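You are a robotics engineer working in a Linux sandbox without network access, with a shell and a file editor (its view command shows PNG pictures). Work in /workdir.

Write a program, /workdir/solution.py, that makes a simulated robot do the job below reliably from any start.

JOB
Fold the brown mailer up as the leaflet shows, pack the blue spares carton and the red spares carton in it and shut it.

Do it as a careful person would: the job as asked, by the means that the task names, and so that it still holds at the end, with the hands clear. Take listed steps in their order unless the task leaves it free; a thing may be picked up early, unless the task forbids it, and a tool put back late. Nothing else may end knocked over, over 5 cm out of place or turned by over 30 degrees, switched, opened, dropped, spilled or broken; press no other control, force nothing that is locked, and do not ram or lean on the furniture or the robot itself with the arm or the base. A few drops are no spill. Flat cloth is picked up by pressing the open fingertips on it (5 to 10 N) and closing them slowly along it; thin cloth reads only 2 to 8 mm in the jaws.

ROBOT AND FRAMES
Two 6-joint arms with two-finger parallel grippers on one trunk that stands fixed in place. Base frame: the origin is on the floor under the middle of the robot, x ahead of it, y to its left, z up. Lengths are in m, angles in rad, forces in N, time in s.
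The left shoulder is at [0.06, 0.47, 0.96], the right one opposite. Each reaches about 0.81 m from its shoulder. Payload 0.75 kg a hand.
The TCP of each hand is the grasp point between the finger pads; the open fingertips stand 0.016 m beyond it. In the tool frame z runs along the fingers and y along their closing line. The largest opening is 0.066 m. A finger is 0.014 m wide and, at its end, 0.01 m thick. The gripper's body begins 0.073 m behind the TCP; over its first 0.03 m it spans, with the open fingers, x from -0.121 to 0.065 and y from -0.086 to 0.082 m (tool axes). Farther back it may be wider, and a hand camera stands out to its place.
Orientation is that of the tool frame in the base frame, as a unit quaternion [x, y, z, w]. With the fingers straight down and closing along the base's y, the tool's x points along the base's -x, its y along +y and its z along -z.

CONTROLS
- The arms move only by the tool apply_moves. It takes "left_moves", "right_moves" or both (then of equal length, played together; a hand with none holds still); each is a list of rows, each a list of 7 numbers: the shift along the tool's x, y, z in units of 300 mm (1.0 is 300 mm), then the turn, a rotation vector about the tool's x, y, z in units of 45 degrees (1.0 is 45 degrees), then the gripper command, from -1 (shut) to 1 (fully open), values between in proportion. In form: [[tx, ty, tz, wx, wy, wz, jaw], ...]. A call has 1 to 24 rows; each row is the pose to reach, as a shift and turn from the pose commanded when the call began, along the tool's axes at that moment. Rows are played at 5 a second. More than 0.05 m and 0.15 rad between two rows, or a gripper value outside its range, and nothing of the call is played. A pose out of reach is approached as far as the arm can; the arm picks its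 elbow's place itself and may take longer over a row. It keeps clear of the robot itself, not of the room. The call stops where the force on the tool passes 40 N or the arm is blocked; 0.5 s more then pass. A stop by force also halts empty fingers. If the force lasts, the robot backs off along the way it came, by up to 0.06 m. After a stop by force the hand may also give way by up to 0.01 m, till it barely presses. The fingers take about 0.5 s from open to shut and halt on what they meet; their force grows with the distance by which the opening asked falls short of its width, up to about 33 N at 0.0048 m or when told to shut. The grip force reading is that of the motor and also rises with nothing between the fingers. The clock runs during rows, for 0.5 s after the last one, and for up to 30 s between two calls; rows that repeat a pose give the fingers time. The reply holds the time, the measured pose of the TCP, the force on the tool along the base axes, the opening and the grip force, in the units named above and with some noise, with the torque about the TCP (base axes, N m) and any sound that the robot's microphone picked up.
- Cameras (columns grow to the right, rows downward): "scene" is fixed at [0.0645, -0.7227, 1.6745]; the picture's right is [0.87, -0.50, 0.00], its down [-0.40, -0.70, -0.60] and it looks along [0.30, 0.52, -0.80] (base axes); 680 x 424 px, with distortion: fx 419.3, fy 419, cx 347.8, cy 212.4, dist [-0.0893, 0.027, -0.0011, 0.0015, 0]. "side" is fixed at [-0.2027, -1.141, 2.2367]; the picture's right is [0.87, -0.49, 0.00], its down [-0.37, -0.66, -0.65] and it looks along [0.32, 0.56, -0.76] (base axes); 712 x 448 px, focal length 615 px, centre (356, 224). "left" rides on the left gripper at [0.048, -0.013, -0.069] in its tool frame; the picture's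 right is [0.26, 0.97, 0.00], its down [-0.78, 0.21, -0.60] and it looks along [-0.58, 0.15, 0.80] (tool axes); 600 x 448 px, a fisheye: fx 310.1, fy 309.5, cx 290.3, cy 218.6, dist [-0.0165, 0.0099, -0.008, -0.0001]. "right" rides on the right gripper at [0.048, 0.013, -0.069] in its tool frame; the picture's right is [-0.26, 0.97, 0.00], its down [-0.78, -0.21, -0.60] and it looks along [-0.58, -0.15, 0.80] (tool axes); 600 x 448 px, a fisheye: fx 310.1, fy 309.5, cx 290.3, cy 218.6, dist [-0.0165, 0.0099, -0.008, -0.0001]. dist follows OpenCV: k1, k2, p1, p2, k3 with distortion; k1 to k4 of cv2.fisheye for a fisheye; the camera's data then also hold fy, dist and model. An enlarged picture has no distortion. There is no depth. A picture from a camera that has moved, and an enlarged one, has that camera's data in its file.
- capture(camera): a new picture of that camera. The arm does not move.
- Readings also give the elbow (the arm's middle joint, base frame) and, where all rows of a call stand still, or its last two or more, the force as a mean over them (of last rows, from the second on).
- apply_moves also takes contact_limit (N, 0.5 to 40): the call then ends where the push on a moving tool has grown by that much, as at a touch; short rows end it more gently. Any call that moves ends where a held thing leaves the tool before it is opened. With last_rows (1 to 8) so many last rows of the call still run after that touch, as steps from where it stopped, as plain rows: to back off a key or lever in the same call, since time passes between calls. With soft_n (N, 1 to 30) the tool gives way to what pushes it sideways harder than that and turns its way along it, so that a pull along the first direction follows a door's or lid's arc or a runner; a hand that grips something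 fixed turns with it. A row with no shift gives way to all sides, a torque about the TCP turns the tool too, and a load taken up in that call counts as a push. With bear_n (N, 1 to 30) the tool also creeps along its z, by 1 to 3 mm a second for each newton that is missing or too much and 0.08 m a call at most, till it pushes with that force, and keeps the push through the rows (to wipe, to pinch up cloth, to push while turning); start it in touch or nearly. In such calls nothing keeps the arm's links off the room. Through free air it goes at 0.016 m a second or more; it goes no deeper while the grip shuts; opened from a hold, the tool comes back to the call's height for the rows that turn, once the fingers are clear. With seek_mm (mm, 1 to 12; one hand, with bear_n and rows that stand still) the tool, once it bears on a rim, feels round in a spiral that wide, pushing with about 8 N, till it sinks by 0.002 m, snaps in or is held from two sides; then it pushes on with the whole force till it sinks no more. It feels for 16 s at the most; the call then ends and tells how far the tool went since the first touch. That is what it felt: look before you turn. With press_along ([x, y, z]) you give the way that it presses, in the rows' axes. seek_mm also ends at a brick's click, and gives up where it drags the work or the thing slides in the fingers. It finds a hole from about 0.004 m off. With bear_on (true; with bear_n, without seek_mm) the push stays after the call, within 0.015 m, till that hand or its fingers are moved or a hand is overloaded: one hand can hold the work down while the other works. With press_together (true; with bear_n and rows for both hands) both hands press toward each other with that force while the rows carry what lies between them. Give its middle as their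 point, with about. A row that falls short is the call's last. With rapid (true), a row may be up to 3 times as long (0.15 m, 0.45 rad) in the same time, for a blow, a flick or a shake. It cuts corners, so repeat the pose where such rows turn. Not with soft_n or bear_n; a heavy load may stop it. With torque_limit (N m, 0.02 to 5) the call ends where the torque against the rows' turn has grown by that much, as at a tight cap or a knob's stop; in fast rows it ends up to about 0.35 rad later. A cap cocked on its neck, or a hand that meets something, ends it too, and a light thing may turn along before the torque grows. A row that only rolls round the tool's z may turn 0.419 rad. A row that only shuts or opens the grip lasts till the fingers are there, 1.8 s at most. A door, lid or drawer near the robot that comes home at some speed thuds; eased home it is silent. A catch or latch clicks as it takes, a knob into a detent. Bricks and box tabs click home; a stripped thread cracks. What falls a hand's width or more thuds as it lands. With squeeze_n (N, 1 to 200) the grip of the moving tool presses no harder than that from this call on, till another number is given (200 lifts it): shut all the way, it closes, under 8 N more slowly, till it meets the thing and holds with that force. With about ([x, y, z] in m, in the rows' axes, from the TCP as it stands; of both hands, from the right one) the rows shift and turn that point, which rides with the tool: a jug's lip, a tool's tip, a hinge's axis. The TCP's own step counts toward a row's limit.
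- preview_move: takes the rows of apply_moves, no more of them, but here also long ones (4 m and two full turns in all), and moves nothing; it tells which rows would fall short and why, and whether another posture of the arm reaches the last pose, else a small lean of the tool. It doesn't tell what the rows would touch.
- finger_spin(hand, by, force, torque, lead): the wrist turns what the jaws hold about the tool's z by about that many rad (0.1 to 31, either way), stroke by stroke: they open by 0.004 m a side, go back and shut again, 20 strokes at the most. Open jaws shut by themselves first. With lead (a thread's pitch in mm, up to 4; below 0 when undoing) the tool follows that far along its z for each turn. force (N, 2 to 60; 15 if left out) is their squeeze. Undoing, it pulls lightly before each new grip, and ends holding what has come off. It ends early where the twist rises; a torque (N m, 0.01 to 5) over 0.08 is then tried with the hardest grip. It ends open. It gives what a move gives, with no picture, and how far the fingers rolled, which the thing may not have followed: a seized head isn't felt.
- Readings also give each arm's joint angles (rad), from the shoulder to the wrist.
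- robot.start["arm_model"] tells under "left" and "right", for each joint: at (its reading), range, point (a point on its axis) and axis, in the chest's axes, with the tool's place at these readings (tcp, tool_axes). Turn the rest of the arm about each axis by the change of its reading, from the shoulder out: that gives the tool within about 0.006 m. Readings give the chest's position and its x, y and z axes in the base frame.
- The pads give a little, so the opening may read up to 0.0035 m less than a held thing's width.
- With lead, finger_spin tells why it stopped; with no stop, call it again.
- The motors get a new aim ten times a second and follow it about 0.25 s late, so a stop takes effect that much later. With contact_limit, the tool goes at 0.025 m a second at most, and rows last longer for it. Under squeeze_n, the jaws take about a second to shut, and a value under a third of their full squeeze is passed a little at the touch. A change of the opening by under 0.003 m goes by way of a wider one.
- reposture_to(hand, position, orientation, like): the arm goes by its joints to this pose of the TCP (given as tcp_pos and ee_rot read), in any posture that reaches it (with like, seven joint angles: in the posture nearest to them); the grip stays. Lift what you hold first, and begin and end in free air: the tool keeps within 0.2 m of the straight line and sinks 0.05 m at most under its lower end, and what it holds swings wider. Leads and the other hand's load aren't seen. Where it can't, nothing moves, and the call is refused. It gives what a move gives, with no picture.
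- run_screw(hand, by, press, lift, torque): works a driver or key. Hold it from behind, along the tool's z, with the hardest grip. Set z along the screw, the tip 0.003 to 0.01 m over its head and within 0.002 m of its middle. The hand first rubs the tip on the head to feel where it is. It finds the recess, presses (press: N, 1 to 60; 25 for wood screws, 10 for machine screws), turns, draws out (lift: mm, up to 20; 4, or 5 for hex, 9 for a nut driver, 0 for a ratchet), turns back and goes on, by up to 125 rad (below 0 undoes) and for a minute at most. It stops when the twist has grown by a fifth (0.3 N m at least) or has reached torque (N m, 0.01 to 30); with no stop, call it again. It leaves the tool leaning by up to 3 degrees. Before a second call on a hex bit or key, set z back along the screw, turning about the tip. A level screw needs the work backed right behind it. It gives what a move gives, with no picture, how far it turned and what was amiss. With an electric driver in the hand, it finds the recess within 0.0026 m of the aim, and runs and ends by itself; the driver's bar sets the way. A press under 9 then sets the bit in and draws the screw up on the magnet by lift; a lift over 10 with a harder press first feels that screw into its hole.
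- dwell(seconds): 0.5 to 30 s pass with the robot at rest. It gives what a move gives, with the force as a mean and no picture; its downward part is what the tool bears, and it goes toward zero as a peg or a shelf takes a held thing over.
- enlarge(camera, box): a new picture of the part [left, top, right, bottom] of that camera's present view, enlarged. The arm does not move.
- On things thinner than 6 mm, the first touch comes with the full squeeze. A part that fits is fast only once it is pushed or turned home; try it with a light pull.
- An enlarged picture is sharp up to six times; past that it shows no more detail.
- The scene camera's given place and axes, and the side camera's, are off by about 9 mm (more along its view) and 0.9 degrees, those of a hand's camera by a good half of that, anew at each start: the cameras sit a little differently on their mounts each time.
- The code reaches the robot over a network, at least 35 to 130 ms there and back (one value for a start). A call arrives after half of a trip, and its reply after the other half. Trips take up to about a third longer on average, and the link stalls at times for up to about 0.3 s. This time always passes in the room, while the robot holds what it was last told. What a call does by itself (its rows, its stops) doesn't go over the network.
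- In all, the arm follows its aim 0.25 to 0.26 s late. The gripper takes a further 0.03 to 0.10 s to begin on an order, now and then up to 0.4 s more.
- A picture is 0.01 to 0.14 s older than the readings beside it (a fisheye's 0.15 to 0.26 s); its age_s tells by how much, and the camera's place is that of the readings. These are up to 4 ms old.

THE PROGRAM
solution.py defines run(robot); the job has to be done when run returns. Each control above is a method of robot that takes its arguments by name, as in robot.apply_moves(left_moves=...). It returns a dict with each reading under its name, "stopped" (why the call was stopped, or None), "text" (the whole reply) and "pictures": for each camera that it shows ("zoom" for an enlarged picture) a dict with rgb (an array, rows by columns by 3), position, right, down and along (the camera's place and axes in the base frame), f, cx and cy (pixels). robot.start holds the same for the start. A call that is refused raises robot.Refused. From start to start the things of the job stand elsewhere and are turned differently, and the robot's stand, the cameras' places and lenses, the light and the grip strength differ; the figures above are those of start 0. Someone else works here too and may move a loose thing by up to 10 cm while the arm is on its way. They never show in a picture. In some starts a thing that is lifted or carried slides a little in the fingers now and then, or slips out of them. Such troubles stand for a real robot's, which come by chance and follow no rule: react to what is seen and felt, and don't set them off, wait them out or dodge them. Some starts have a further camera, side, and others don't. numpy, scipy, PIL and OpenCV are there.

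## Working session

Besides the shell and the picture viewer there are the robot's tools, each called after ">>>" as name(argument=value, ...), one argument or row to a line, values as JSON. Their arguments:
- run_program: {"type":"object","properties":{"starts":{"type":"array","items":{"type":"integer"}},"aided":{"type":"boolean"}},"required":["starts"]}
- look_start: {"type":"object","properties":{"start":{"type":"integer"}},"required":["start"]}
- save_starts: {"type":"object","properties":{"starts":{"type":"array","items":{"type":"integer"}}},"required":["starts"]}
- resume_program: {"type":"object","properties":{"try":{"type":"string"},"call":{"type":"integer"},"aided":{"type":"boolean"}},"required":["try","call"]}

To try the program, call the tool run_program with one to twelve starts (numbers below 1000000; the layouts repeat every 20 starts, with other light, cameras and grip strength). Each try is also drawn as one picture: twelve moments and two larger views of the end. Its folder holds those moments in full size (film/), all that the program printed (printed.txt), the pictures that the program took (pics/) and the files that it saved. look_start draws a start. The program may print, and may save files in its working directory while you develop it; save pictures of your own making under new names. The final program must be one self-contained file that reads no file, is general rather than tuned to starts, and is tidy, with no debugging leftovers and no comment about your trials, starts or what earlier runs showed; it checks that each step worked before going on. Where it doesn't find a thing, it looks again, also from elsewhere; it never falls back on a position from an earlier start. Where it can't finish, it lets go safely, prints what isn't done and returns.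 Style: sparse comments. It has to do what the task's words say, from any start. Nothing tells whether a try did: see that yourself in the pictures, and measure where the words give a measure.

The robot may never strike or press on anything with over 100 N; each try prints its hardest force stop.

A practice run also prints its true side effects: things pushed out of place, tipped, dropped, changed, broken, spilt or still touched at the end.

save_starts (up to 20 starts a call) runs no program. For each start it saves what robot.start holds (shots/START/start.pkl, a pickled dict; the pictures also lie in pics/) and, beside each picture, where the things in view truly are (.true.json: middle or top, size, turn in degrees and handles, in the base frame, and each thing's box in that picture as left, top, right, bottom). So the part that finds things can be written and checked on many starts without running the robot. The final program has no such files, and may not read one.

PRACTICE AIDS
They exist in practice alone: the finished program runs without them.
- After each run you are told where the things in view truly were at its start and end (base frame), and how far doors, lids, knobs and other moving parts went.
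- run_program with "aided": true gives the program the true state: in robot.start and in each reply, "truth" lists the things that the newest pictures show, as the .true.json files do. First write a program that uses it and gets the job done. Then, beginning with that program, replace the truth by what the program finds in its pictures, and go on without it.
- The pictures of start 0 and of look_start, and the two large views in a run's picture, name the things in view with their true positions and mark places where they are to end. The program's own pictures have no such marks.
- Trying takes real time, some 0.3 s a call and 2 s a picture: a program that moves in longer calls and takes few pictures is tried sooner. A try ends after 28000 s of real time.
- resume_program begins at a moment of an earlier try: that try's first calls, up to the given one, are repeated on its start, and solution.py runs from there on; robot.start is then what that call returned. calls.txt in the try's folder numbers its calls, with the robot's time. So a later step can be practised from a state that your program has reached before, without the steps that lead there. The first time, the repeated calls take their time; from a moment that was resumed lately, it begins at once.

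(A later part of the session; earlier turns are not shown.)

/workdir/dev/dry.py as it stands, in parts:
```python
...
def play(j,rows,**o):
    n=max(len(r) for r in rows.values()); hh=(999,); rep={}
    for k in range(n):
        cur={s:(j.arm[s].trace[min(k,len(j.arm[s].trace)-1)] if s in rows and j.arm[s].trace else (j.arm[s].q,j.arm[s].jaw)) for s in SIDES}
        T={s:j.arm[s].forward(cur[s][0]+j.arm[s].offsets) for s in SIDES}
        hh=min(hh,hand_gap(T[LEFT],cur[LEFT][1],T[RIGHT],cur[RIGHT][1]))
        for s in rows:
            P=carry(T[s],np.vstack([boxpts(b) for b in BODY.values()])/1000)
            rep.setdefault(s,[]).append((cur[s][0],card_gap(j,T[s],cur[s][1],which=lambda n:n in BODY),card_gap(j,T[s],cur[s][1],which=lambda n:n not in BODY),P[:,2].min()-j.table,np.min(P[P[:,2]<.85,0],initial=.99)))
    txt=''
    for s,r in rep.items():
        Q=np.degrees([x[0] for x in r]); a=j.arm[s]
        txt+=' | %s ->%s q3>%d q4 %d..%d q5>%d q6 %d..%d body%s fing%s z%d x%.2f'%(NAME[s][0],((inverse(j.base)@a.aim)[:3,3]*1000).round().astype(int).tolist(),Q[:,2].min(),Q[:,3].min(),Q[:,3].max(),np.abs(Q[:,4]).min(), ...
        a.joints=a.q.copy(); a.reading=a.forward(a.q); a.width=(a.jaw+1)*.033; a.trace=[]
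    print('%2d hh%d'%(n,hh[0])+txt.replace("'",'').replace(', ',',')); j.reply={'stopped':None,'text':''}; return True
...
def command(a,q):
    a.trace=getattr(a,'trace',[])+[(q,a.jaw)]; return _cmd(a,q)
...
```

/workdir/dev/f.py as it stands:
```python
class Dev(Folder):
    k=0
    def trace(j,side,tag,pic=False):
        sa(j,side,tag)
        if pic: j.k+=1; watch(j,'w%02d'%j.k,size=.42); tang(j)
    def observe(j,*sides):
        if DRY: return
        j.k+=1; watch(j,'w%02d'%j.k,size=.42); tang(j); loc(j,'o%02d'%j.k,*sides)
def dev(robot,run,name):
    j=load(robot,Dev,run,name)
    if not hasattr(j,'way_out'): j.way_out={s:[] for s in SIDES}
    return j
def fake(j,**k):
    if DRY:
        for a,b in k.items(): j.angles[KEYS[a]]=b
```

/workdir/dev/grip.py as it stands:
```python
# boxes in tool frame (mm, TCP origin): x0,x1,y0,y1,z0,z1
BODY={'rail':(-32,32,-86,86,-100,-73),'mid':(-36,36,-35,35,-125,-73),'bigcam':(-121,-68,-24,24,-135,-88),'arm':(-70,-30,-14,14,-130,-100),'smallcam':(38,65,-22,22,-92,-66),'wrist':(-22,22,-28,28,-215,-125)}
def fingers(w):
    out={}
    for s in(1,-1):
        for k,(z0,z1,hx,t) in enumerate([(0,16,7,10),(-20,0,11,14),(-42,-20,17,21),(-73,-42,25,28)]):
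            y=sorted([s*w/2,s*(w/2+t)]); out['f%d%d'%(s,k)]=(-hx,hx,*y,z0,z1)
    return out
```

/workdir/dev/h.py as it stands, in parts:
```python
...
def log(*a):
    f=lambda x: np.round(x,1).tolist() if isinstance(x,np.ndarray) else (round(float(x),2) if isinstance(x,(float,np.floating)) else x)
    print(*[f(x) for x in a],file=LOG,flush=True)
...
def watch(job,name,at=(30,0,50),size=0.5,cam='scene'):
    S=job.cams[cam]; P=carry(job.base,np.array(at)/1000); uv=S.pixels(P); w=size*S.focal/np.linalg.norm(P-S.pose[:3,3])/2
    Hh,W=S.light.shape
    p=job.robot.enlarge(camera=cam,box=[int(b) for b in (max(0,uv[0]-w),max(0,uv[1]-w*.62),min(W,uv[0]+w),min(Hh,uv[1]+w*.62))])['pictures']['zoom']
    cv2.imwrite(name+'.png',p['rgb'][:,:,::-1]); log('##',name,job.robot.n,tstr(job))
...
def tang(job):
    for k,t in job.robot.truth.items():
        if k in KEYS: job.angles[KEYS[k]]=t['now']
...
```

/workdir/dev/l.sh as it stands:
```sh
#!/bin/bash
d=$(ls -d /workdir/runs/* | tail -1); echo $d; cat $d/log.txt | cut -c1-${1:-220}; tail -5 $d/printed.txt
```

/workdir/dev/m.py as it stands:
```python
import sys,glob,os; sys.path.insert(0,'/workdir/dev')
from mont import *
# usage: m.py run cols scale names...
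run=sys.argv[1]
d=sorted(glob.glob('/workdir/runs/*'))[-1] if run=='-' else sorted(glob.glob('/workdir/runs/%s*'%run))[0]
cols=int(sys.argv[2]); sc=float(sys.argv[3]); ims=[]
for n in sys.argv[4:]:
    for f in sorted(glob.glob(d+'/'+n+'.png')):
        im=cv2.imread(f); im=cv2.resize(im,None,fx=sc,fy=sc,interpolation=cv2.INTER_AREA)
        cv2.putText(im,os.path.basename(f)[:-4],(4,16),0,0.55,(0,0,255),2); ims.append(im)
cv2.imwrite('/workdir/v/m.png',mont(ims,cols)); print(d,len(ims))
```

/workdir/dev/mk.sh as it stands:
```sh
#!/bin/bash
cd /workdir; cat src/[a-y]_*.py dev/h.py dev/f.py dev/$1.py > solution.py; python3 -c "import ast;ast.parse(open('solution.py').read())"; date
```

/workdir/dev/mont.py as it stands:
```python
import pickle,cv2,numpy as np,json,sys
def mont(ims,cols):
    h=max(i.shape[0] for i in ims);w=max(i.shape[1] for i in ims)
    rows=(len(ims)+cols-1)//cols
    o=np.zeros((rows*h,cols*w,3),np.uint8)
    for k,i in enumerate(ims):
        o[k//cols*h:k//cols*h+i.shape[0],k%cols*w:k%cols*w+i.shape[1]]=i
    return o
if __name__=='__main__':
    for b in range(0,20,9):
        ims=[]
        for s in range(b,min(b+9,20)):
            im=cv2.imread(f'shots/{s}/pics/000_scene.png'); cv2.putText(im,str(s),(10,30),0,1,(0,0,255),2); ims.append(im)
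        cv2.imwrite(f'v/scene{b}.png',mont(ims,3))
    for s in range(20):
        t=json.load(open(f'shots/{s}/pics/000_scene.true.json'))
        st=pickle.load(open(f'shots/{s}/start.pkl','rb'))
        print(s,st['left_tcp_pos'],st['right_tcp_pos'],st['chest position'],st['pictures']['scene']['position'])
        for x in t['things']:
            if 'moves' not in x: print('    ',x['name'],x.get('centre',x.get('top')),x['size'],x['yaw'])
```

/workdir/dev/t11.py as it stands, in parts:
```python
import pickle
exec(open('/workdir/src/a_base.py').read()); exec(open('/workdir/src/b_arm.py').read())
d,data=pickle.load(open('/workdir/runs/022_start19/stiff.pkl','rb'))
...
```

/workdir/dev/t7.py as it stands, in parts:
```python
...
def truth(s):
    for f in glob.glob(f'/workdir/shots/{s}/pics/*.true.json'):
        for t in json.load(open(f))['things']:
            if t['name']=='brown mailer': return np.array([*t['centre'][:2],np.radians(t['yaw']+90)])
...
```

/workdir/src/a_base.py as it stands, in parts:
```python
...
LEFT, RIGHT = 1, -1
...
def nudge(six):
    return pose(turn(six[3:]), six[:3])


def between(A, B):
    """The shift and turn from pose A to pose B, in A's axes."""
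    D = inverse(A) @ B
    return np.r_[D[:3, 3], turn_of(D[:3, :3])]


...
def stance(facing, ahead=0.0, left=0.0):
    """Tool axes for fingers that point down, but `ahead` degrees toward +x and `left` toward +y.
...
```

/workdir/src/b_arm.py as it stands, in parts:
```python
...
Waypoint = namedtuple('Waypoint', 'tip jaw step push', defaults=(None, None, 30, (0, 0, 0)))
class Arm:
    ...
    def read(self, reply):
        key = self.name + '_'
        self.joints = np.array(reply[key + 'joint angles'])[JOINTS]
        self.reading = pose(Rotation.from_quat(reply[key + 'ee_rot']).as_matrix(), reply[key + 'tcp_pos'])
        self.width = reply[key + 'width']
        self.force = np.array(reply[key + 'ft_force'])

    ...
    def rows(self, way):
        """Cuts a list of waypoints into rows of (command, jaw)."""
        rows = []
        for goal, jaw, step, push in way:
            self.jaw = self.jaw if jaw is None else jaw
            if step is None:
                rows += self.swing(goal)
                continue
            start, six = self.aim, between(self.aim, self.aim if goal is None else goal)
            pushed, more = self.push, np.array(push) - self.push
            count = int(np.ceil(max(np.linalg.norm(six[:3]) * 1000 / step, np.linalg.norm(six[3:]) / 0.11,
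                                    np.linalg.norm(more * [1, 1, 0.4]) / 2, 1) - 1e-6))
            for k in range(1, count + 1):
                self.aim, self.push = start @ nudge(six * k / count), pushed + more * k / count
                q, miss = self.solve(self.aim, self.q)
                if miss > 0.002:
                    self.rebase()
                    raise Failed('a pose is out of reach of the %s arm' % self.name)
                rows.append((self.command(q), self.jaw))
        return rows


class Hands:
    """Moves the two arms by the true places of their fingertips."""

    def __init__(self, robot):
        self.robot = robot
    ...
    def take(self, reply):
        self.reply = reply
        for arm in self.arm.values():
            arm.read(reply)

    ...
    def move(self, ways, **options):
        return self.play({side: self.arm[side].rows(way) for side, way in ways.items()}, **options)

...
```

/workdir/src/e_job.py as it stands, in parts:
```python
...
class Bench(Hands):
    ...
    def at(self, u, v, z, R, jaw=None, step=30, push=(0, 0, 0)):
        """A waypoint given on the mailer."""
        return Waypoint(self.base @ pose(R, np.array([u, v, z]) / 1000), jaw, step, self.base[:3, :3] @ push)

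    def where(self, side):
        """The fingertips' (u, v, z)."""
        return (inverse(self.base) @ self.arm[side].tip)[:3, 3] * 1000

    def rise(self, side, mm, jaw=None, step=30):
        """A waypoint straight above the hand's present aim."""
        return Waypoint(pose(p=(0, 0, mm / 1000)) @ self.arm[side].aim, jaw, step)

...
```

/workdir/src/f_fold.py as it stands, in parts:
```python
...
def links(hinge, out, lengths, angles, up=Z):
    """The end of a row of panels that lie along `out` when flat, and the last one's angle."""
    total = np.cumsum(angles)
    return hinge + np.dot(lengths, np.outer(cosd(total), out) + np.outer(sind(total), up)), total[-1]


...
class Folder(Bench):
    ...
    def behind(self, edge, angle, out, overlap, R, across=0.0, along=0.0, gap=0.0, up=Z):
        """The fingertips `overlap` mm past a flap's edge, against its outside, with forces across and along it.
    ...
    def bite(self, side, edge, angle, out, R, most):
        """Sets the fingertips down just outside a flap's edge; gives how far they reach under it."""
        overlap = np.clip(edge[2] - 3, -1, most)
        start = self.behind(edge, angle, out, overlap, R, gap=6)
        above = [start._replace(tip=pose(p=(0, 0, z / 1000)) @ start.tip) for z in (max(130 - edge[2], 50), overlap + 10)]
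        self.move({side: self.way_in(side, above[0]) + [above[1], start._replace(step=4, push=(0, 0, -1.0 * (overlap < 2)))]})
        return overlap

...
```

>>> resume_program(
  try="028_start19",
  call=67,
  aided=true,
)

```text
start 19: the program ran to its end; ended at 148 s after 19 calls; force stops 0; side effects: mailer is still touched; picture: runs/029_start19/film.png
truly, at the start (base frame, m): brown mailer middle [0.351, 0.015, 0.741], turned -65.0 degrees; blue spares carton middle [0.625, -0.107, 0.748], turned 157.0 degrees; brown mailer inside top [0.354, 0.017, 0.743], turned -65.0 degrees; red spares carton middle [0.524, -0.144, 0.748], turned -38.0 degrees; brown mailer right inner wall middle [0.429, -0.154, 0.741], turned to -0.0 degrees (shut 90.0, open 0.0); brown mailer right wall top middle [0.416, -0.126, 0.741], turned to -0.0 degrees (shut 90.0, open 0.0); brown mailer right outer wall middle [0.402, -0.096, 0.741], turned to -0.0 degrees (shut 90.0, open 0.0); brown mailer right front ear middle [0.326, -0.12, 0.741], turned to -0.0 degrees (shut 90.0, open 0.0); fifth rib middle [0.459, -0.373, 0.762], turned 0.0 degrees; third rib middle [0.491, -0.369, 0.762], turned 0.0 degrees; brown mailer left outer wall middle [0.3, 0.126, 0.741], turned to -0.0 degrees (shut 90.0, open 0.0); brown mailer right back ear middle [0.47, -0.054, 0.741], turned to 0.0 degrees (shut 90.0, open 0.0); brown mailer left wall top middle [0.286, 0.156, 0.741], turned to -0.0 degrees (shut 90.0, open 0.0); brown mailer left back ear middle [0.376, 0.15, 0.741], turned to 0.0 degrees (shut 90.0, open 0.0); brown mailer left inner wall middle [0.273, 0.184, 0.741], turned to -0.0 degrees (shut 90.0, open 0.0); seventh rib middle [0.523, -0.377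, 0.762], turned 0.0 degrees
truly, at the end (base frame, m): brown mailer middle [0.355, 0.125, 0.741], turned -69.0 degrees; blue spares carton middle [0.625, -0.107, 0.748], turned 157.0 degrees; brown mailer inside top [0.359, 0.127, 0.743], turned -69.0 degrees; red spares carton middle [0.524, -0.144, 0.748], turned -38.0 degrees; brown mailer back wall middle [0.428, 0.154, 0.752], turned to 22.0 degrees (shut 90.0, open 0.0); brown mailer right front ear middle [0.322, -0.008, 0.742], turned to 0.0 degrees (shut 90.0, open 0.0); brown mailer front wall middle [0.28, 0.096, 0.741], turned to -0.0 degrees (shut 90.0, open 0.0); brown mailer right outer wall middle [0.399, 0.011, 0.742], turned to 0.2 degrees (shut 90.0, open 0.0); brown mailer left back ear middle [0.386, 0.258, 0.752], turned to 0.1 degrees (shut 90.0, open 0.0); brown mailer lid middle [0.493, 0.179, 0.79], turned to 10.0 degrees (shut 90.0, open 0.0); brown mailer right back ear middle [0.467, 0.048, 0.752], turned to 0.0 degrees (shut 90.0, open 0.0); brown mailer left outer wall middle [0.311, 0.24, 0.742], turned to 0.0 degrees (shut 90.0, open 0.0); brown mailer right wall top middle [0.411, -0.019, 0.742], turned to -0.2 degrees (shut 90.0, open 0.0); brown mailer right inner wall middle [0.422, -0.048, 0.742], turned to 0.2 degrees (shut 90.0, open 0.0); brown mailer left wall top middle [0.299, 0.27, 0.742], turned to -0.0 degrees (shut 90.0, open 0.0); brown mailer left lid wing middle [0.455, 0.275, 0.79], turned to 0.0 degrees (shut 90.0, open 0.0)
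truly, parts that move: brown mailer right inner wall turns from 90 (shut) to 0 (open) degrees: -0 at the start, -0 to 0.2 on the way, 0.2 at the end; brown mailer right wall top turns from 90 (shut) to 0 (open) degrees: -0 at the start, -0.2 to -0 on the way, -0.2 at the end; brown mailer right outer wall turns from 90 (shut) to 0 (open) degrees: -0 at the start, -0 to 0.3 on the way, 0.2 at the end; brown mailer right front ear turns from 90 (shut) to 0 (open) degrees: -0 at the start, -0 to -0 on the way, 0 at the end; brown mailer left outer wall turns from 90 (shut) to 0 (open) degrees: -0 at the start, -0 to -0 on the way, 0 at the end; brown mailer right back ear turns from 90 (shut) to 0 (open) degrees: 0 at the start, 0 to 0 on the way, 0 at the end; brown mailer left wall top turns from 90 (shut) to 0 (open) degrees: -0 at the start, -0 to -0 on the way, -0 at the end; brown mailer left back ear turns from 90 (shut) to 0 (open) degrees: 0 at the start, 0 to 0.1 on the way, 0.1 at the end
```

```bash
cd /workdir && dev/l.sh; python3 dev/m.py - 3 0.55 'w*'
```

```text
/workdir/runs/029_start19
   bite r [-122.1, -47.1, 1.7] e [-0.5, -0.7, 0.1] w 0.4 B=22 Lid=10  | box err -2 3 0.8 tilt 0
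## w0 69 B=22 Lid=10  | box err -2 3 0.8 tilt 0
## h0 70 B=22 Lid=10  | box err -2 3 0.8 tilt 0
   (0, 0, 0) r tip [-118.6, -45.1, 1.6] err [-3.0, 1.3, 0.0] F [-11.8, -11.1, 5.0] w 0.4 q [66, 53, 64, 9, 62, 43]
## w1 72 B=22 Lid=10  | box err -2 3 0.8 tilt 0
   (0, 0, 2) r tip [-115.1, -46.9, 1.6] err [0.6, -0.5, 0.0] F [-10.9, -7.0, 3.5] w 0.4 q [65, 53, 64, 8, 62, 43]
## w2 74 B=22 Lid=10  | box err -2 2 0.8 tilt 0
   (0, 0, 4) r tip [-115.0, -46.9, 1.6] err [0.7, -0.5, 0.0] F [-15.6, -9.4, 3.5] w 0.4 q [65, 53, 64, 8, 62, 43]
## w3 76 B=22 Lid=10  | box err -2 2 0.8 tilt 0
   (0, 0, 6) r tip [-114.8, -47.0, 1.6] err [0.8, -0.6, 0.0] F [-12.5, -2.3, 3.9] w 0.4 q [65, 53, 64, 8, 62, 43]
## w4 78 B=22 Lid=10  | box err -2 2 0.8 tilt 0
   (3, 0.5, 6) r tip [-114.5, -47.3, 2.2] err [1.1, -0.9, -2.4] F [-1.1, 6.2, -5.6] w 0.4 q [65, 53, 64, 8, 62, 43]
## w5 80 B=22 Lid=10  | box err -2 2 0.8 tilt 0
   (8, 1.3, 6) r tip [-113.7, -47.6, 7.4] err [1.6, -1.2, -2.2] F [1.4, 9.9, -7.7] w 0.4 q [65, 53, 64, 8, 62, 43]
## w6 82 B=22 F=6 Lid=10  | box err -2 2 0.8 tilt 0
   (13, 2.1, 6) r tip [-86.2, -66.6, 21.0] err [28.3, -20.2, 6.4] F [1.1, 0.6, -4.3] w 0.4 q [62, 51, 64, 7, 62, 44]
## w7 84 B=22 Lid=10  | box err -1 2 0.8 tilt 0
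   (18, 2.4, 6) r tip [-85.8, -66.0, 25.0] err [27.5, -19.6, 5.5] F [0.9, 1.2, -6.2] w 0.4 q [62, 51, 63, 7, 63, 44]
## w8 86 B=22 Lid=10  | box err -1 2 0.8 tilt 0
/workdir/runs/029_start19 9
```

View /workdir/v/m.png

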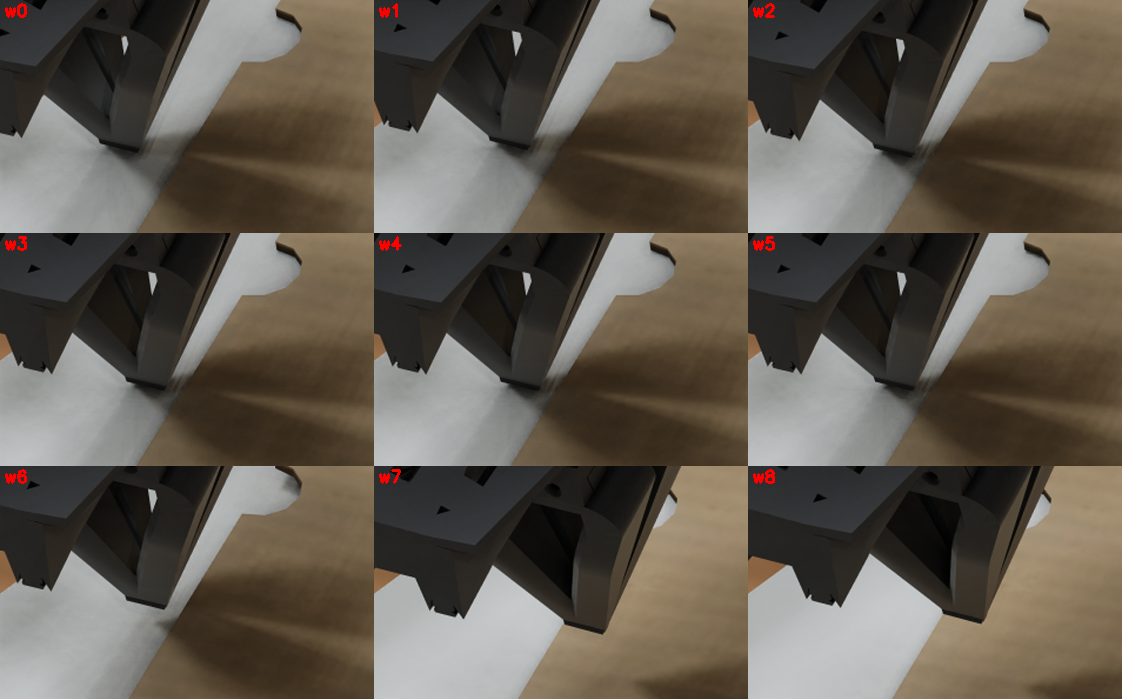

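```bash
cd /workdir && cat dev/e3.py dev/e4.py | cut -c1-240; for r in 008 009 010 011; do ls -d runs/$r*; grep -v TEXT runs/$r*/log.txt | cut -c1-200 | tail -22; done
```

```text
def run(robot):
    g=Bot(robot,DQ13); g.setB(.3168,.0323,np.radians(12.1)); W=g.W
    pl=W(20,50,60)
    g.mv(left=[(pl,tilted('left',pl,30),-1)],right=[(W(75,-160,80),)])
    g.mv(left=[(W(20,50,12),),(W(20,50,4),None,None,.003)]); g.st('left')
    g.setB(.318,.029,np.radians(12.1))
    Rr=frame(g.D(0,0,-1),g.D(0,1,0))
    F=lambda v,z:W(75,v-9,z)
    g.mv(right=[(F(-146,40),Rr,-1),(F(-146,12),),(F(-146,0),None,None,.003),(F(-131,0),None,None,.002),(F(-131,8),None,None,.002)]); g.st('right')
    A=lambda r,a:F(-90-r*np.cos(np.radians(a)),r*np.sin(np.radians(a)))
    for k,top in enumerate((90,120,150,175)):
        g.mv(right=[(A(41,a),) for a in range(15 if k==0 else 30,top+1,5)]); g.st('right'); hl(g,'right','a%d0'%k)
        g.mv(right=[(A(41,a),) for a in range(top,59,-10)]+[(F(-150,35),),(F(-150,15),)]); hl(g,'right','a%d1'%k)
        if k==3:
            robot.dwell(seconds=10); hl(g,'right','a%d2'%k);robot.dwell(seconds=30); hl(g,'right','a%d3'%k)
def run(robot):
    g=Rig(robot); K={h:Kin(robot.start,h) for h in H}
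    P={'left':np.array([.30,.25,1.0]),'right':np.array([.30,-.22,1.0])}
    for h in H:
        R=tilted(h,P[h],0)
        g.r=robot.reposture_to(hand=h,position=P[h].tolist(),orientation=Rot.from_matrix(R).as_quat().tolist()); g.cmd[h]=(P[h],R)
        log(g.r['text'][:200].replace('\n','|')); g.show(h)
    rng=np.random.default_rng(1); q={h:joints(g.r,h) for h in H}; data=[]
    for k in range(26):
        paths={}
        for h,s in zip(H,(1,-1)):
            if k%2==0:
                p=np.array([rng.uniform(.26,.42),rng.uniform(.17,.27) if s>0 else rng.uniform(-.2,-.1),rng.uniform(.83,.95)])
                R=tilted(h,p,rng.uniform(-5,25),rng.uniform(-50,50))@rv([rng.uniform(-.3,.3),0,0])
                paths[h]=g.line(h,[(p,R,-1 if k%4 else 1)],0.03)
            else:
                p,R=g.cmd[h]; p=p+unit(rng.normal(size=3))*rng.choice([.003,.008,.02])
                paths[h]=g.line(h,[(p,R,None)],0.004)
        g.play(paths)
        for h in H:
            qs=[]
            for p,R,j in paths[h]:
                q[h],e=K[h].ik(p,R,q[h]); qs.append(q[h])
            data.append((h,np.array(qs),joints(g.r,h),g.r[h+'_ft_force']))
            if k%2==0 and k<16: g.cap(h,'c%s%02d'%(h[0],k))
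        if any('reach' in x for x in g.r): log(k,'REACH')
    pickle.dump(data,open('track.pkl','wb'))
    c=robot.start['pictures']['scene']; P=np.array([0.42,-0.15,0.95]); d=unit(P-c['position'])
    z=unit(np.array([0,0,-1.])); side=unit(np.cross(z,d)); dh=np.cross(side,z)
    for i,(y,j) in enumerate([(side,1),(side,-1),(dh,-1)]):
        if y[1]<0: y=-y
        R=frame(z,y); g.go('right',P,R,j); g.go('right'); g.zoom('scene',P-R[:,2]*0.09,0.45,'g%d'%i)
runs/008_start13
  ## a01 {} ([0.318, 0.029, 0.741], -78.0, 0)
[27.2, -210.8, 9.0] r t 16.5 tip [27.2, -188.6, 12.3] err [2.2, -1.7, 0.9] F [5.4, 1.9, -5.4] w 45.0
  ## a02 {} ([0.318, 0.029, 0.741], -78.0, 0)
[25.8, -209.1, 17.8] r t 18.5 tip [25.8, -186.9, 21.2] err [0.8, -0.9, -0.3] F [0.2, -1.4, -5.6] w 45.0
  ## a03 {} ([0.318, 0.029, 0.741], -78.0, 0)
[25.1, -203.2, 42.1] r t 21.9 tip [25.1, -181.0, 45.4] err [0.1, -0.9, 0.4] F [-0.2, -0.8, -4.7] w 45.0
  ## a04 {} ([0.318, 0.029, 0.741], -78.0, 0)
 r t 25.6 tip [23.5, -199.5, 14.9] err [-1.5, 2.8, -0.9] F [-1.1, -1.8, 4.5] w 45.0
[23.5, -219.0, 4.0] r t 26.5 tip [23.5, -199.3, 14.8] err [-1.5, 3.0, 1.0] F [-1.9, -3.3, 9.3] w 44.9
[23.6, -219.1, 3.9] r t 27.3 tip [23.6, -199.4, 14.7] err [-1.4, 2.9, 2.9] F [-7.6, -5.0, 13.7] w 44.9
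[23.8, -219.2, 3.9] r t 28.1 tip [23.8, -199.5, 14.6] err [-1.2, 2.8, 4.9] F [-12.3, -7.4, 17.9] w 44.7
[23.9, -219.3, 3.8] r t 29.0 tip [23.9, -199.6, 14.6] err [-1.1, 2.7, 6.8] F [-13.3, -8.8, 22.8] w 44.4
[27.7, -213.8, 4.4] r t 31.6 tip [27.7, -194.1, 15.1] err [2.7, 2.2, -0.9] F [-8.3, -2.9, 3.4] w 44.6
[27.6, -212.2, 4.2] r t 32.7 tip [27.6, -192.5, 15.0] err [2.6, -0.2, -1.0] F [-9.3, -5.9, 3.9] w 45.3
[27.9, -211.9, 4.1] r t 33.7 tip [27.9, -192.2, 14.9] err [2.9, -3.9, -1.2] F [-10.1, -7.1, 5.7] w 45.4
  ## a11 {} ([0.318, 0.028, 0.741], -78.0, 0)
[24.4, -208.8, 11.6] r t 35.3 tip [24.4, -189.1, 22.4] err [-0.6, 0.3, 0.2] F [2.6, 1.1, -5.7] w 44.9
  ## a12 {} ([0.318, 0.028, 0.741], -78.0, 0)
[24.2, -207.8, 21.0] r t 37.4 tip [24.2, -188.0, 31.8] err [-0.8, 0.4, -0.4] F [-0.5, -0.2, -4.8] w 44.9
  ## a13 {} ([0.318, 0.028, 0.741], -78.0, 0)
[26.2, -201.4, 46.7] r t 40.8 tip [26.2, -181.6, 57.5] err [1.2, 0.9, 1.8] F [1.8, 0.7, -7.2] w 44.9
  ## a14 {} ([0.318, 0.028, 0.741], -78.0, 0)
runs/009_start13
 r t 31.8 tip [26.0, -223.4, -0.9] err [1.0, 3.6, 0.1] F [-2.5, -1.7, 6.1] w 0.0
 r t 34.0 tip [24.8, -222.3, -1.0] err [-0.2, -9.3, -1.1] F [-11.1, -11.9, 9.4] w 0.0
  ## a20 {} ([0.32, 0.028, 0.741], -77.0, 0)
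2 r t 35.2 tip [25.0, -222.4, -0.8] err [-0.0, -9.4, -2.9] F [-5.4, -8.1, 1.5] w 0.0
  ## a21 {} ([0.32, 0.028, 0.741], -77.0, 0)
4 r t 36.4 tip [25.6, -222.3, 0.2] err [0.6, -9.3, -3.9] F [3.3, -5.1, -6.2] w 0.0
  ## a22 {} ([0.32, 0.028, 0.741], -77.0, 0)
7 r t 37.8 tip [26.3, -222.2, 3.6] err [1.3, -9.2, -3.5] F [0.5, -6.4, -5.9] w 0.0
  ## a23 {'right inner wall': 1, 'right wall top': 1, 'right outer wall': 2} ([0.321, 0.028, 0.741], -77.0, 0)
12 r t 39.6 tip [27.1, -221.7, 9.7] err [2.1, -8.7, -2.4] F [-0.6, -5.3, -5.9] w 0.0
  ## a24 {'right inner wall': 2, 'right wall top': 2, 'right outer wall': 3} ([0.321, 0.028, 0.741], -77.0, 0)
 r t 45.5 tip [23.4, -227.0, -0.9] err [-1.6, 3.0, 0.1] F [-8.2, -6.7, 8.6] w 0.0
 r t 48.6 tip [24.9, -224.4, -0.3] err [-0.1, -15.4, -0.4] F [-15.4, -15.4, 12.9] w 0.0
  ## a30 {'right inner wall': 1, 'right wall top': 1} ([0.321, 0.028, 0.741], -77.0, 0)
2 r t 49.8 tip [27.7, -223.7, 0.2] err [2.7, -14.7, -2.0] F [-4.0, -10.2, 1.1] w 0.0
  ## a31 {'right inner wall': 1, 'right wall top': 1} ([0.322, 0.028, 0.741], -76.0, 0)
4 r t 51.0 tip [27.8, -223.5, 0.8] err [2.8, -14.5, -3.3] F [4.3, -5.8, -5.4] w 0.0
  ## a32 {'right inner wall': 1, 'right wall top': 1} ([0.322, 0.028, 0.741], -76.0, 0)
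7 r t 52.3 tip [28.9, -223.3, 3.8] err [3.9, -14.3, -3.3] F [3.1, -6.7, -5.4] w 0.0
  ## a33 {'right inner wall': 2, 'right wall top': 2} ([0.322, 0.028, 0.741], -76.0, 0)
12 r t 54.1 tip [29.4, -222.3, 9.7] err [4.4, -13.3, -2.4] F [2.5, -4.9, -5.5] w 0.0
  ## a34 {'right inner wall': 3, 'right wall top': 4, 'right outer wall': 2} ([0.322, 0.028, 0.741], -76.0, 0)
runs/010_start13
 l t 4.4 tip [0.2, 51.4, 7.4] err [0.2, 1.4, 4.4] F [-3.8, 11.2, 16.1] w 0.2
 r t 9.1 tip [15.4, -225.7, 6.6] err [0.4, -9.7, -3.4] F [-2.4, -6.5, -6.3] w 0.0
  ## a0 {'right inner wall': 12, 'right wall top': 13, 'right outer wall': 6} ([0.32, 0.029, 0.741], -77.0, 0)
 r t 11.4 tip [17.0, -217.3, 37.8] err [2.0, -9.8, -0.5] F [-2.0, -6.3, -5.2] w 0.0
  ## a1 {'right inner wall': 15, 'right wall top': 42, 'right outer wall': 10} ([0.32, 0.029, 0.741], -77.0, 0)
 r t 14.3 tip [17.7, -188.9, 69.2] err [2.7, -3.9, -0.2] F [0.2, -3.7, -4.7] w 0.0
  ## a2 {'right inner wall': 14, 'right wall top': 54, 'right outer wall': 23} ([0.32, 0.029, 0.741], -77.0, 0)
 r t 17.1 tip [17.0, -159.1, 88.1] err [2.0, -4.3, -2.8] F [-7.4, -8.6, 0.3] w 0.0
  ## a3 {'right inner wall': 1, 'right wall top': 23, 'right outer wall': 5} ([0.32, 0.029, 0.741], -77.0, 0)
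  ## a4 {'right inner wall': 1, 'right wall top': 23, 'right outer wall': 5} ([0.321, 0.028, 0.741], -77.0, 0)
  ## a5 {'right inner wall': 1, 'right wall top': 22, 'right outer wall': 5} ([0.321, 0.027, 0.741], -77.0, 0)
  ## a6 {'right inner wall': 11, 'right wall top': 32} ([0.329, 0.033, 0.741], -72.0, 0)
STOP stopped in row 4 (right hand): the force on the tool passed its limit at 40 N (the readings are from after the stop); the commanded pose is now the measured one
  ## a7 {'right inner wall': 28, 'right wall top': 29, 'right outer wall': 1} ([0.332, 0.036, 0.741], -70.0, 0)
  ## a8 {'right inner wall': 28, 'right wall top': 28} ([0.321, 0.052, 0.742], -79.0, 0)
runs/011_start13
IK! left 0.0 [55.0, 26.0, 118.0, 1.0, 7.0, -4.0]
IK! left 0.0 [55.0, 30.0, 118.0, 1.0, 3.0, -4.0]
IK! left 0.0 [55.0, 30.0, 118.0, 1.0, 3.0, -4.0]
IK! left 0.0 [55.0, 31.0, 118.0, 1.0, 2.0, -4.0]
IK! left 0.0 [55.0, 31.0, 118.0, 1.0, 2.0, -4.0]
 l t 4.8 tip [20.4, 49.1, 8.2] err [0.4, -0.9, 4.2] F [-4.2, 10.0, 12.3] w 0.2
 r t 9.2 tip [78.3, -148.5, 3.5] err [3.3, -8.5, -4.5] F [4.1, -2.0, -6.3] w 0.0
 r t 13.1 tip [82.2, -101.9, 47.6] err [7.2, -2.9, 6.6] F [-8.5, -9.4, 8.3] w 0.0
  ## a00 {'right back ear': 88} ([0.324, 0.027, 0.741], -76.0, 0)
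  ## a01 {'right back ear': 44} ([0.324, 0.027, 0.741], -76.0, 0)
 r t 20.1 tip [73.4, -81.8, 30.8] err [-1.6, -3.3, -4.7] F [-13.0, -12.3, 2.4] w 0.0
  ## a10 {'right back ear': 125} ([0.325, 0.026, 0.741], -76.0, 0)
  ## a11 {'right back ear': 64} ([0.325, 0.026, 0.741], -76.0, 0)
 r t 29.6 tip [74.6, -65.9, 15.7] err [-0.4, -2.4, -4.8] F [-14.6, -12.6, 3.4] w 0.0
  ## a20 {'right back ear': 160} ([0.325, 0.026, 0.741], -76.0, 0)
  ## a21 {'right back ear': 85} ([0.325, 0.026, 0.741], -76.0, 0)
 r t 40.6 tip [76.5, -58.9, 7.4] err [1.5, -0.8, 3.8] F [-14.1, -15.6, 11.5] w 0.0
  ## a30 {'right back ear': 172} ([0.326, 0.026, 0.741], -75.0, 0)
  ## a31 {'right back ear': 96} ([0.326, 0.026, 0.741], -75.0, 0)
  ## a32 {'right back ear': 96} ([0.326, 0.026, 0.741], -75.0, 0)
  ## a33 {'right back ear': 96} ([0.326, 0.025, 0.741], -75.0, 0)
```

```bash
cd /workdir && cat > dev/x3.py <<'E'
def run(robot):
    j=dev(robot,'028','held')
    edge = lambda angle: links(np.array([-51.5, -35, 1.5]), -U, [57.5], [angle])
    def F(j):
        j.k+=1; watch(j,'w%02d'%j.k,(-100,-35,10),.12); tang(j); return j.robot.truth['F']['now'] if 'F' in j.robot.truth else None
    def start(R,al):
        ov=j.bite(RIGHT,*edge(0),-U,R,12)
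        j.move({RIGHT:[j.behind(*edge(0),-U,ov,R,0,0)._replace(step=3),j.behind(*edge(0),-U,ov,R,0,al)]}); return ov
    R=stance(0,-4,3)
    ov=start(R,6)
    j.move({RIGHT:[j.behind(*edge(a),-U,ov,R,a/15*2.4,6) for a in (3,7)]})
    for k in range(4):
        log('creep',F(j),j.where(RIGHT)); j.take(j.robot.dwell(seconds=2))
    j.move({RIGHT:[Waypoint(),j.rise(RIGHT,30)]}); j.way_out[RIGHT]=[]
    for al,da in((6,14),(10,5),(10,14)):
        ov=start(R,al)
        j.move({RIGHT:[j.behind(*edge(a),-U,ov,R,min(a/15,1)*2.4,np.interp(a,[15,45],[al,4])) for a in np.r_[3,3+da:46:da]]})
        log('try',al,da,F(j),j.where(RIGHT))
        j.move({RIGHT:[Waypoint(),j.at(-135,-35,40,R)]}); r=F(j); log('rest',r)
        if r and r>4: break
E
dev/mk.sh x3
```

```text
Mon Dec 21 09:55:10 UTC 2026
```

>>> resume_program(
  try="028_start19",
  call=67,
  aided=true,
)

```text
start 19: the program crashed; ended at 155 s after 13 calls; force stops 0; side effects: mailer is still touched; picture: runs/030_start19/film.png
truly, at the start (base frame, m): brown mailer middle [0.351, 0.015, 0.741], turned -65.0 degrees; blue spares carton middle [0.625, -0.107, 0.748], turned 157.0 degrees; brown mailer inside top [0.354, 0.017, 0.743], turned -65.0 degrees; red spares carton middle [0.524, -0.144, 0.748], turned -38.0 degrees; brown mailer right inner wall middle [0.429, -0.154, 0.741], turned to -0.0 degrees (shut 90.0, open 0.0); brown mailer right wall top middle [0.416, -0.126, 0.741], turned to -0.0 degrees (shut 90.0, open 0.0); brown mailer right outer wall middle [0.402, -0.096, 0.741], turned to -0.0 degrees (shut 90.0, open 0.0); brown mailer right front ear middle [0.326, -0.12, 0.741], turned to -0.0 degrees (shut 90.0, open 0.0); fifth rib middle [0.459, -0.373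, 0.762], turned 0.0 degrees; third rib middle [0.491, -0.369, 0.762], turned 0.0 degrees; brown mailer left outer wall middle [0.3, 0.126, 0.741], turned to -0.0 degrees (shut 90.0, open 0.0); brown mailer right back ear middle [0.47, -0.054, 0.741], turned to 0.0 degrees (shut 90.0, open 0.0); brown mailer left wall top middle [0.286, 0.156, 0.741], turned to -0.0 degrees (shut 90.0, open 0.0); brown mailer left back ear middle [0.376, 0.15, 0.741], turned to 0.0 degrees (shut 90.0, open 0.0); brown mailer left inner wall middle [0.273, 0.184, 0.741], turned to -0.0 degrees (shut 90.0, open 0.0); seventh rib middle [0.523, -0.377, 0.762], turned 0.0 degrees
truly, at the end (base frame, m): brown mailer middle [0.355, 0.125, 0.741], turned -69.0 degrees; blue spares carton middle [0.625, -0.107, 0.748], turned 157.0 degrees; brown mailer inside top [0.359, 0.127, 0.743], turned -69.0 degrees; red spares carton middle [0.524, -0.144, 0.748], turned -38.0 degrees; brown mailer back wall middle [0.428, 0.154, 0.752], turned to 22.0 degrees (shut 90.0, open 0.0); brown mailer front wall middle [0.28, 0.097, 0.742], turned to 0.0 degrees (shut 90.0, open 0.0); brown mailer right front ear middle [0.322, -0.008, 0.742], turned to 0.0 degrees (shut 90.0, open 0.0); brown mailer left back ear middle [0.387, 0.258, 0.752], turned to 0.1 degrees (shut 90.0, open 0.0); brown mailer lid middle [0.493, 0.179, 0.79], turned to 10.0 degrees (shut 90.0, open 0.0); brown mailer right back ear middle [0.467, 0.048, 0.752], turned to 0.0 degrees (shut 90.0, open 0.0); brown mailer left outer wall middle [0.311, 0.24, 0.742], turned to 0.0 degrees (shut 90.0, open 0.0); brown mailer right outer wall middle [0.399, 0.011, 0.742], turned to 0.2 degrees (shut 90.0, open 0.0); brown mailer left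 wall top middle [0.299, 0.27, 0.742], turned to -0.0 degrees (shut 90.0, open 0.0); brown mailer left lid wing middle [0.456, 0.275, 0.79], turned to 0.0 degrees (shut 90.0, open 0.0); brown mailer left front ear middle [0.241, 0.202, 0.742], turned to 0.0 degrees (shut 90.0, open 0.0); brown mailer right lid wing middle [0.53, 0.082, 0.79], turned to 0.1 degrees (shut 90.0, open 0.0)
truly, parts that move: brown mailer right inner wall turns from 90 (shut) to 0 (open) degrees: -0 at the start, -0 to -0 on the way, -0 at the end; brown mailer right wall top turns from 90 (shut) to 0 (open) degrees: -0 at the start, -0 to -0 on the way, -0 at the end; brown mailer right outer wall turns from 90 (shut) to 0 (open) degrees: -0 at the start, -0 to 0.2 on the way, 0.2 at the end; brown mailer right front ear turns from 90 (shut) to 0 (open) degrees: -0 at the start, -0 to -0 on the way, 0 at the end; brown mailer left outer wall turns from 90 (shut) to 0 (open) degrees: -0 at the start, -0 to -0 on the way, 0 at the end; brown mailer right back ear turns from 90 (shut) to 0 (open) degrees: 0 at the start, 0 to 0 on the way, 0 at the end; brown mailer left wall top turns from 90 (shut) to 0 (open) degrees: -0 at the start, -0 to -0 on the way, -0 at the end; brown mailer left back ear turns from 90 (shut) to 0 (open) degrees: 0 at the start, 0 to 0.1 on the way, 0.1 at the end
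Traceback (most recent call last):
  File "solution.py", line 961, in run
    ov=start(R,al)
  File "solution.py", line 952, in start
    ov=j.bite(RIGHT,*edge(0),-U,R,12)
  File "solution.py", line 745, in bite
    self.move({side: self.way_in(side, above[0]) + [above[1], start._replace(step=4, push=(0, 0, -1.0 * (overlap < 2)))]})
    ~~~~~~~~~^^^^^^^^^^^^^^^^^^^^^^^^^^^^^^^^^^^^^^^^^^^^^^^^^^^^^^^^^^^^^^^^^^^^^^^^^^^^^^^^^^^^^^^^^^^^^^^^^^^^^^^^^^^^^
  File "solution.py", line 268, in move
    return self.play({side: self.arm[side].rows(way) for side, way in ways.items()}, **options)
           ~~~~~~~~~^^^^^^^^^^^^^^^^^^^^^^^^^^^^^^^^^^^^^^^^^^^^^^^^^^^^^^^^^^^^^^^^^^^^^^^^^^^
  File "solution.py", line 258, in play
    self.take(self.robot.apply_moves(**moves, **options))
              ~~~~~~~~~~~~~~~~~~~~~~^^^^^^^^^^^^^^^^^^^^
  File "solution.py", line 856, in call
    s.n+=1; r=getattr(s.r,name)(**kw); s.t=r.get('time',s.t)
              ~~~~~~~~~~~~~~~~~^^^^^^
Refused: row 4 steps farther than a row can; nothing moved
```

```bash
cd /workdir && dev/l.sh
```

```text
/workdir/runs/030_start19
## w06 71 B=22 F=6 Lid=10  | box err -2 2 0.8 tilt 0
creep 6.1 [-114.6, -35.5, 7.4]
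## w07 73 B=22 F=7 Lid=10  | box err -2 2 0.8 tilt 0
creep 6.7 [-114.1, -35.7, 8.2]
## w08 75 B=22 F=7 Lid=10  | box err -2 2 0.8 tilt 0
creep 7.4 [-113.6, -36.1, 8.8]
## w09 77 B=22 F=8 Lid=10  | box err -1 2 0.8 tilt 0
creep 8.0 [-113.1, -36.2, 9.5]
    return self._answer()
           ~~~~~~~~~~~~^^
Refused: row 4 steps farther than a row can; nothing moved
```

```bash
cd /workdir && python3 - <<'E'
s=open('src/b_arm.py').read()
s=s.replace("""                rows.append((self.command(q), self.jaw))
        return rows
""","""                rows.append((self.command(q), self.jaw))
        short = []
        for (A, _), (B, jaw) in zip([(self.sent, None)] + rows, rows):
            six = between(A, B)
            count = int(max(np.linalg.norm(six.reshape(2, 3), axis=1) / [0.048, 0.143])) + 1
            short += [(A @ nudge(six * k / count), jaw) for k in range(1, count + 1)]
        return short
""")
open('src/b_arm.py','w').write(s)
s=open('dev/dry.py').read()
s=s.replace("a.joints=a.q.copy();","a.sent=rows[s][-1][0] if rows[s][-1] else a.sent; a.joints=a.q.copy();")
open('dev/dry.py','w').write(s)
s=open('dev/x3.py').read()
a=s.index("    ov=start(R,6)"); b=s.index("    for al,da")
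s=s[:a]+s[b:]
s=s.replace("((6,14),(10,5),(10,14))","((6,14),(9,5),(12,5),(12,14))")
open('dev/x3.py','w').write(s)
E
dev/mk.sh x3
```

```text
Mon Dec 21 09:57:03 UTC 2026
```

>>> resume_program(
  try="028_start19",
  call=67,
  aided=true,
)

```text
start 19: the program ran to its end; ended at 172 s after 24 calls; force stops 0; side effects: mailer is still touched; picture: runs/031_start19/film.png
truly, at the start (base frame, m): brown mailer middle [0.351, 0.015, 0.741], turned -65.0 degrees; blue spares carton middle [0.625, -0.107, 0.748], turned 157.0 degrees; brown mailer inside top [0.354, 0.017, 0.743], turned -65.0 degrees; red spares carton middle [0.524, -0.144, 0.748], turned -38.0 degrees; brown mailer right inner wall middle [0.429, -0.154, 0.741], turned to -0.0 degrees (shut 90.0, open 0.0); brown mailer right wall top middle [0.416, -0.126, 0.741], turned to -0.0 degrees (shut 90.0, open 0.0); brown mailer right outer wall middle [0.402, -0.096, 0.741], turned to -0.0 degrees (shut 90.0, open 0.0); brown mailer right front ear middle [0.326, -0.12, 0.741], turned to -0.0 degrees (shut 90.0, open 0.0); fifth rib middle [0.459, -0.373, 0.762], turned 0.0 degrees; third rib middle [0.491, -0.369, 0.762], turned 0.0 degrees; brown mailer left outer wall middle [0.3, 0.126, 0.741], turned to -0.0 degrees (shut 90.0, open 0.0); brown mailer right back ear middle [0.47, -0.054, 0.741], turned to 0.0 degrees (shut 90.0, open 0.0); brown mailer left wall top middle [0.286, 0.156, 0.741], turned to -0.0 degrees (shut 90.0, open 0.0); brown mailer left back ear middle [0.376, 0.15, 0.741], turned to 0.0 degrees (shut 90.0, open 0.0); brown mailer left inner wall middle [0.273, 0.184, 0.741], turned to -0.0 degrees (shut 90.0, open 0.0); seventh rib middle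 [0.523, -0.377, 0.762], turned 0.0 degrees
truly, at the end (base frame, m): brown mailer middle [0.367, 0.126, 0.741], turned -61.0 degrees; blue spares carton middle [0.625, -0.107, 0.748], turned 157.0 degrees; brown mailer inside top [0.371, 0.128, 0.743], turned -61.0 degrees; red spares carton middle [0.524, -0.144, 0.748], turned -38.0 degrees; brown mailer back wall middle [0.436, 0.164, 0.752], turned to 21.0 degrees (shut 90.0, open 0.0); brown mailer front wall middle [0.297, 0.087, 0.741], turned to -0.0 degrees (shut 90.0, open 0.0); brown mailer left back ear middle [0.381, 0.262, 0.751], turned to 0.1 degrees (shut 90.0, open 0.0); brown mailer left outer wall middle [0.308, 0.233, 0.742], turned to 0.3 degrees (shut 90.0, open 0.0); brown mailer lid middle [0.498, 0.198, 0.787], turned to 9.0 degrees (shut 90.0, open 0.0); brown mailer right back ear middle [0.489, 0.065, 0.751], turned to 0.0 degrees (shut 90.0, open 0.0); brown mailer right outer wall middle [0.426, 0.019, 0.742], turned to 0.9 degrees (shut 90.0, open 0.0); brown mailer right front ear middle [0.352, -0.011, 0.742], turned to 0.0 degrees (shut 90.0, open 0.0); brown mailer left front ear middle [0.244, 0.187, 0.742], turned to 0.0 degrees (shut 90.0, open 0.0); brown mailer left wall top middle [0.293, 0.262, 0.742], turned to -0.0 degrees (shut 90.0, open 0.0); brown mailer left lid wing middle [0.449, 0.288, 0.787], turned to 0.0 degrees (shut 90.0, open 0.0); brown mailer right wall top middle [0.442, -0.01, 0.742], turned to -0.2 degrees (shut 90.0, open 0.0)
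truly, parts that move: brown mailer right inner wall turns from 90 (shut) to 0 (open) degrees: -0 at the start, -0 to -0 on the way, -0 at the end; brown mailer right wall top turns from 90 (shut) to 0 (open) degrees: -0 at the start, -0.2 to -0 on the way, -0.2 at the end; brown mailer right outer wall turns from 90 (shut) to 0 (open) degrees: -0 at the start, -0 to 1.1 on the way, 0.9 at the end; brown mailer right front ear turns from 90 (shut) to 0 (open) degrees: -0 at the start, -0 to -0 on the way, 0 at the end; brown mailer left outer wall turns from 90 (shut) to 0 (open) degrees: -0 at the start, -0 to 0.7 on the way, 0.3 at the end; brown mailer right back ear turns from 90 (shut) to 0 (open) degrees: 0 at the start, 0 to 0 on the way, 0 at the end; brown mailer left wall top turns from 90 (shut) to 0 (open) degrees: -0 at the start, -0 to -0 on the way, -0 at the end; brown mailer left back ear turns from 90 (shut) to 0 (open) degrees: 0 at the start, 0 to 0.1 on the way, 0.1 at the end
```

```bash
cd /workdir && dev/l.sh
```

```text
/workdir/runs/031_start19
## w06 71 B=22 Lid=10  | box err -2 2 0.8 tilt 0
try 6 14 0.7 [-79.7, -51.2, 42.6]
## w07 73 B=22 Lid=10  | box err -2 2 0.8 tilt 0
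rest 0.7
## w08 77 B=21 Lid=9  | box err 6 3 5.8 tilt 0
try 9 5 -0.0 [-78.8, -54.1, 40.6]
## w09 79 B=21 Lid=9  | box err 6 3 5.8 tilt 0
rest -0.0
## w10 83 B=21 Lid=9  | box err 12 3 8.8 tilt 0
try 12 5 -0.0 [-78.3, -53.4, 40.6]
## w11 85 B=21 Lid=9  | box err 12 3 8.8 tilt 0
rest -0.0
## w12 89 B=21 Lid=9  | box err 11 3 8.8 tilt 0
try 12 14 -0.0 [-77.6, -53.0, 42.0]
## w13 91 B=21 Lid=9  | box err 11 3 8.8 tilt 0
rest -0.0
```

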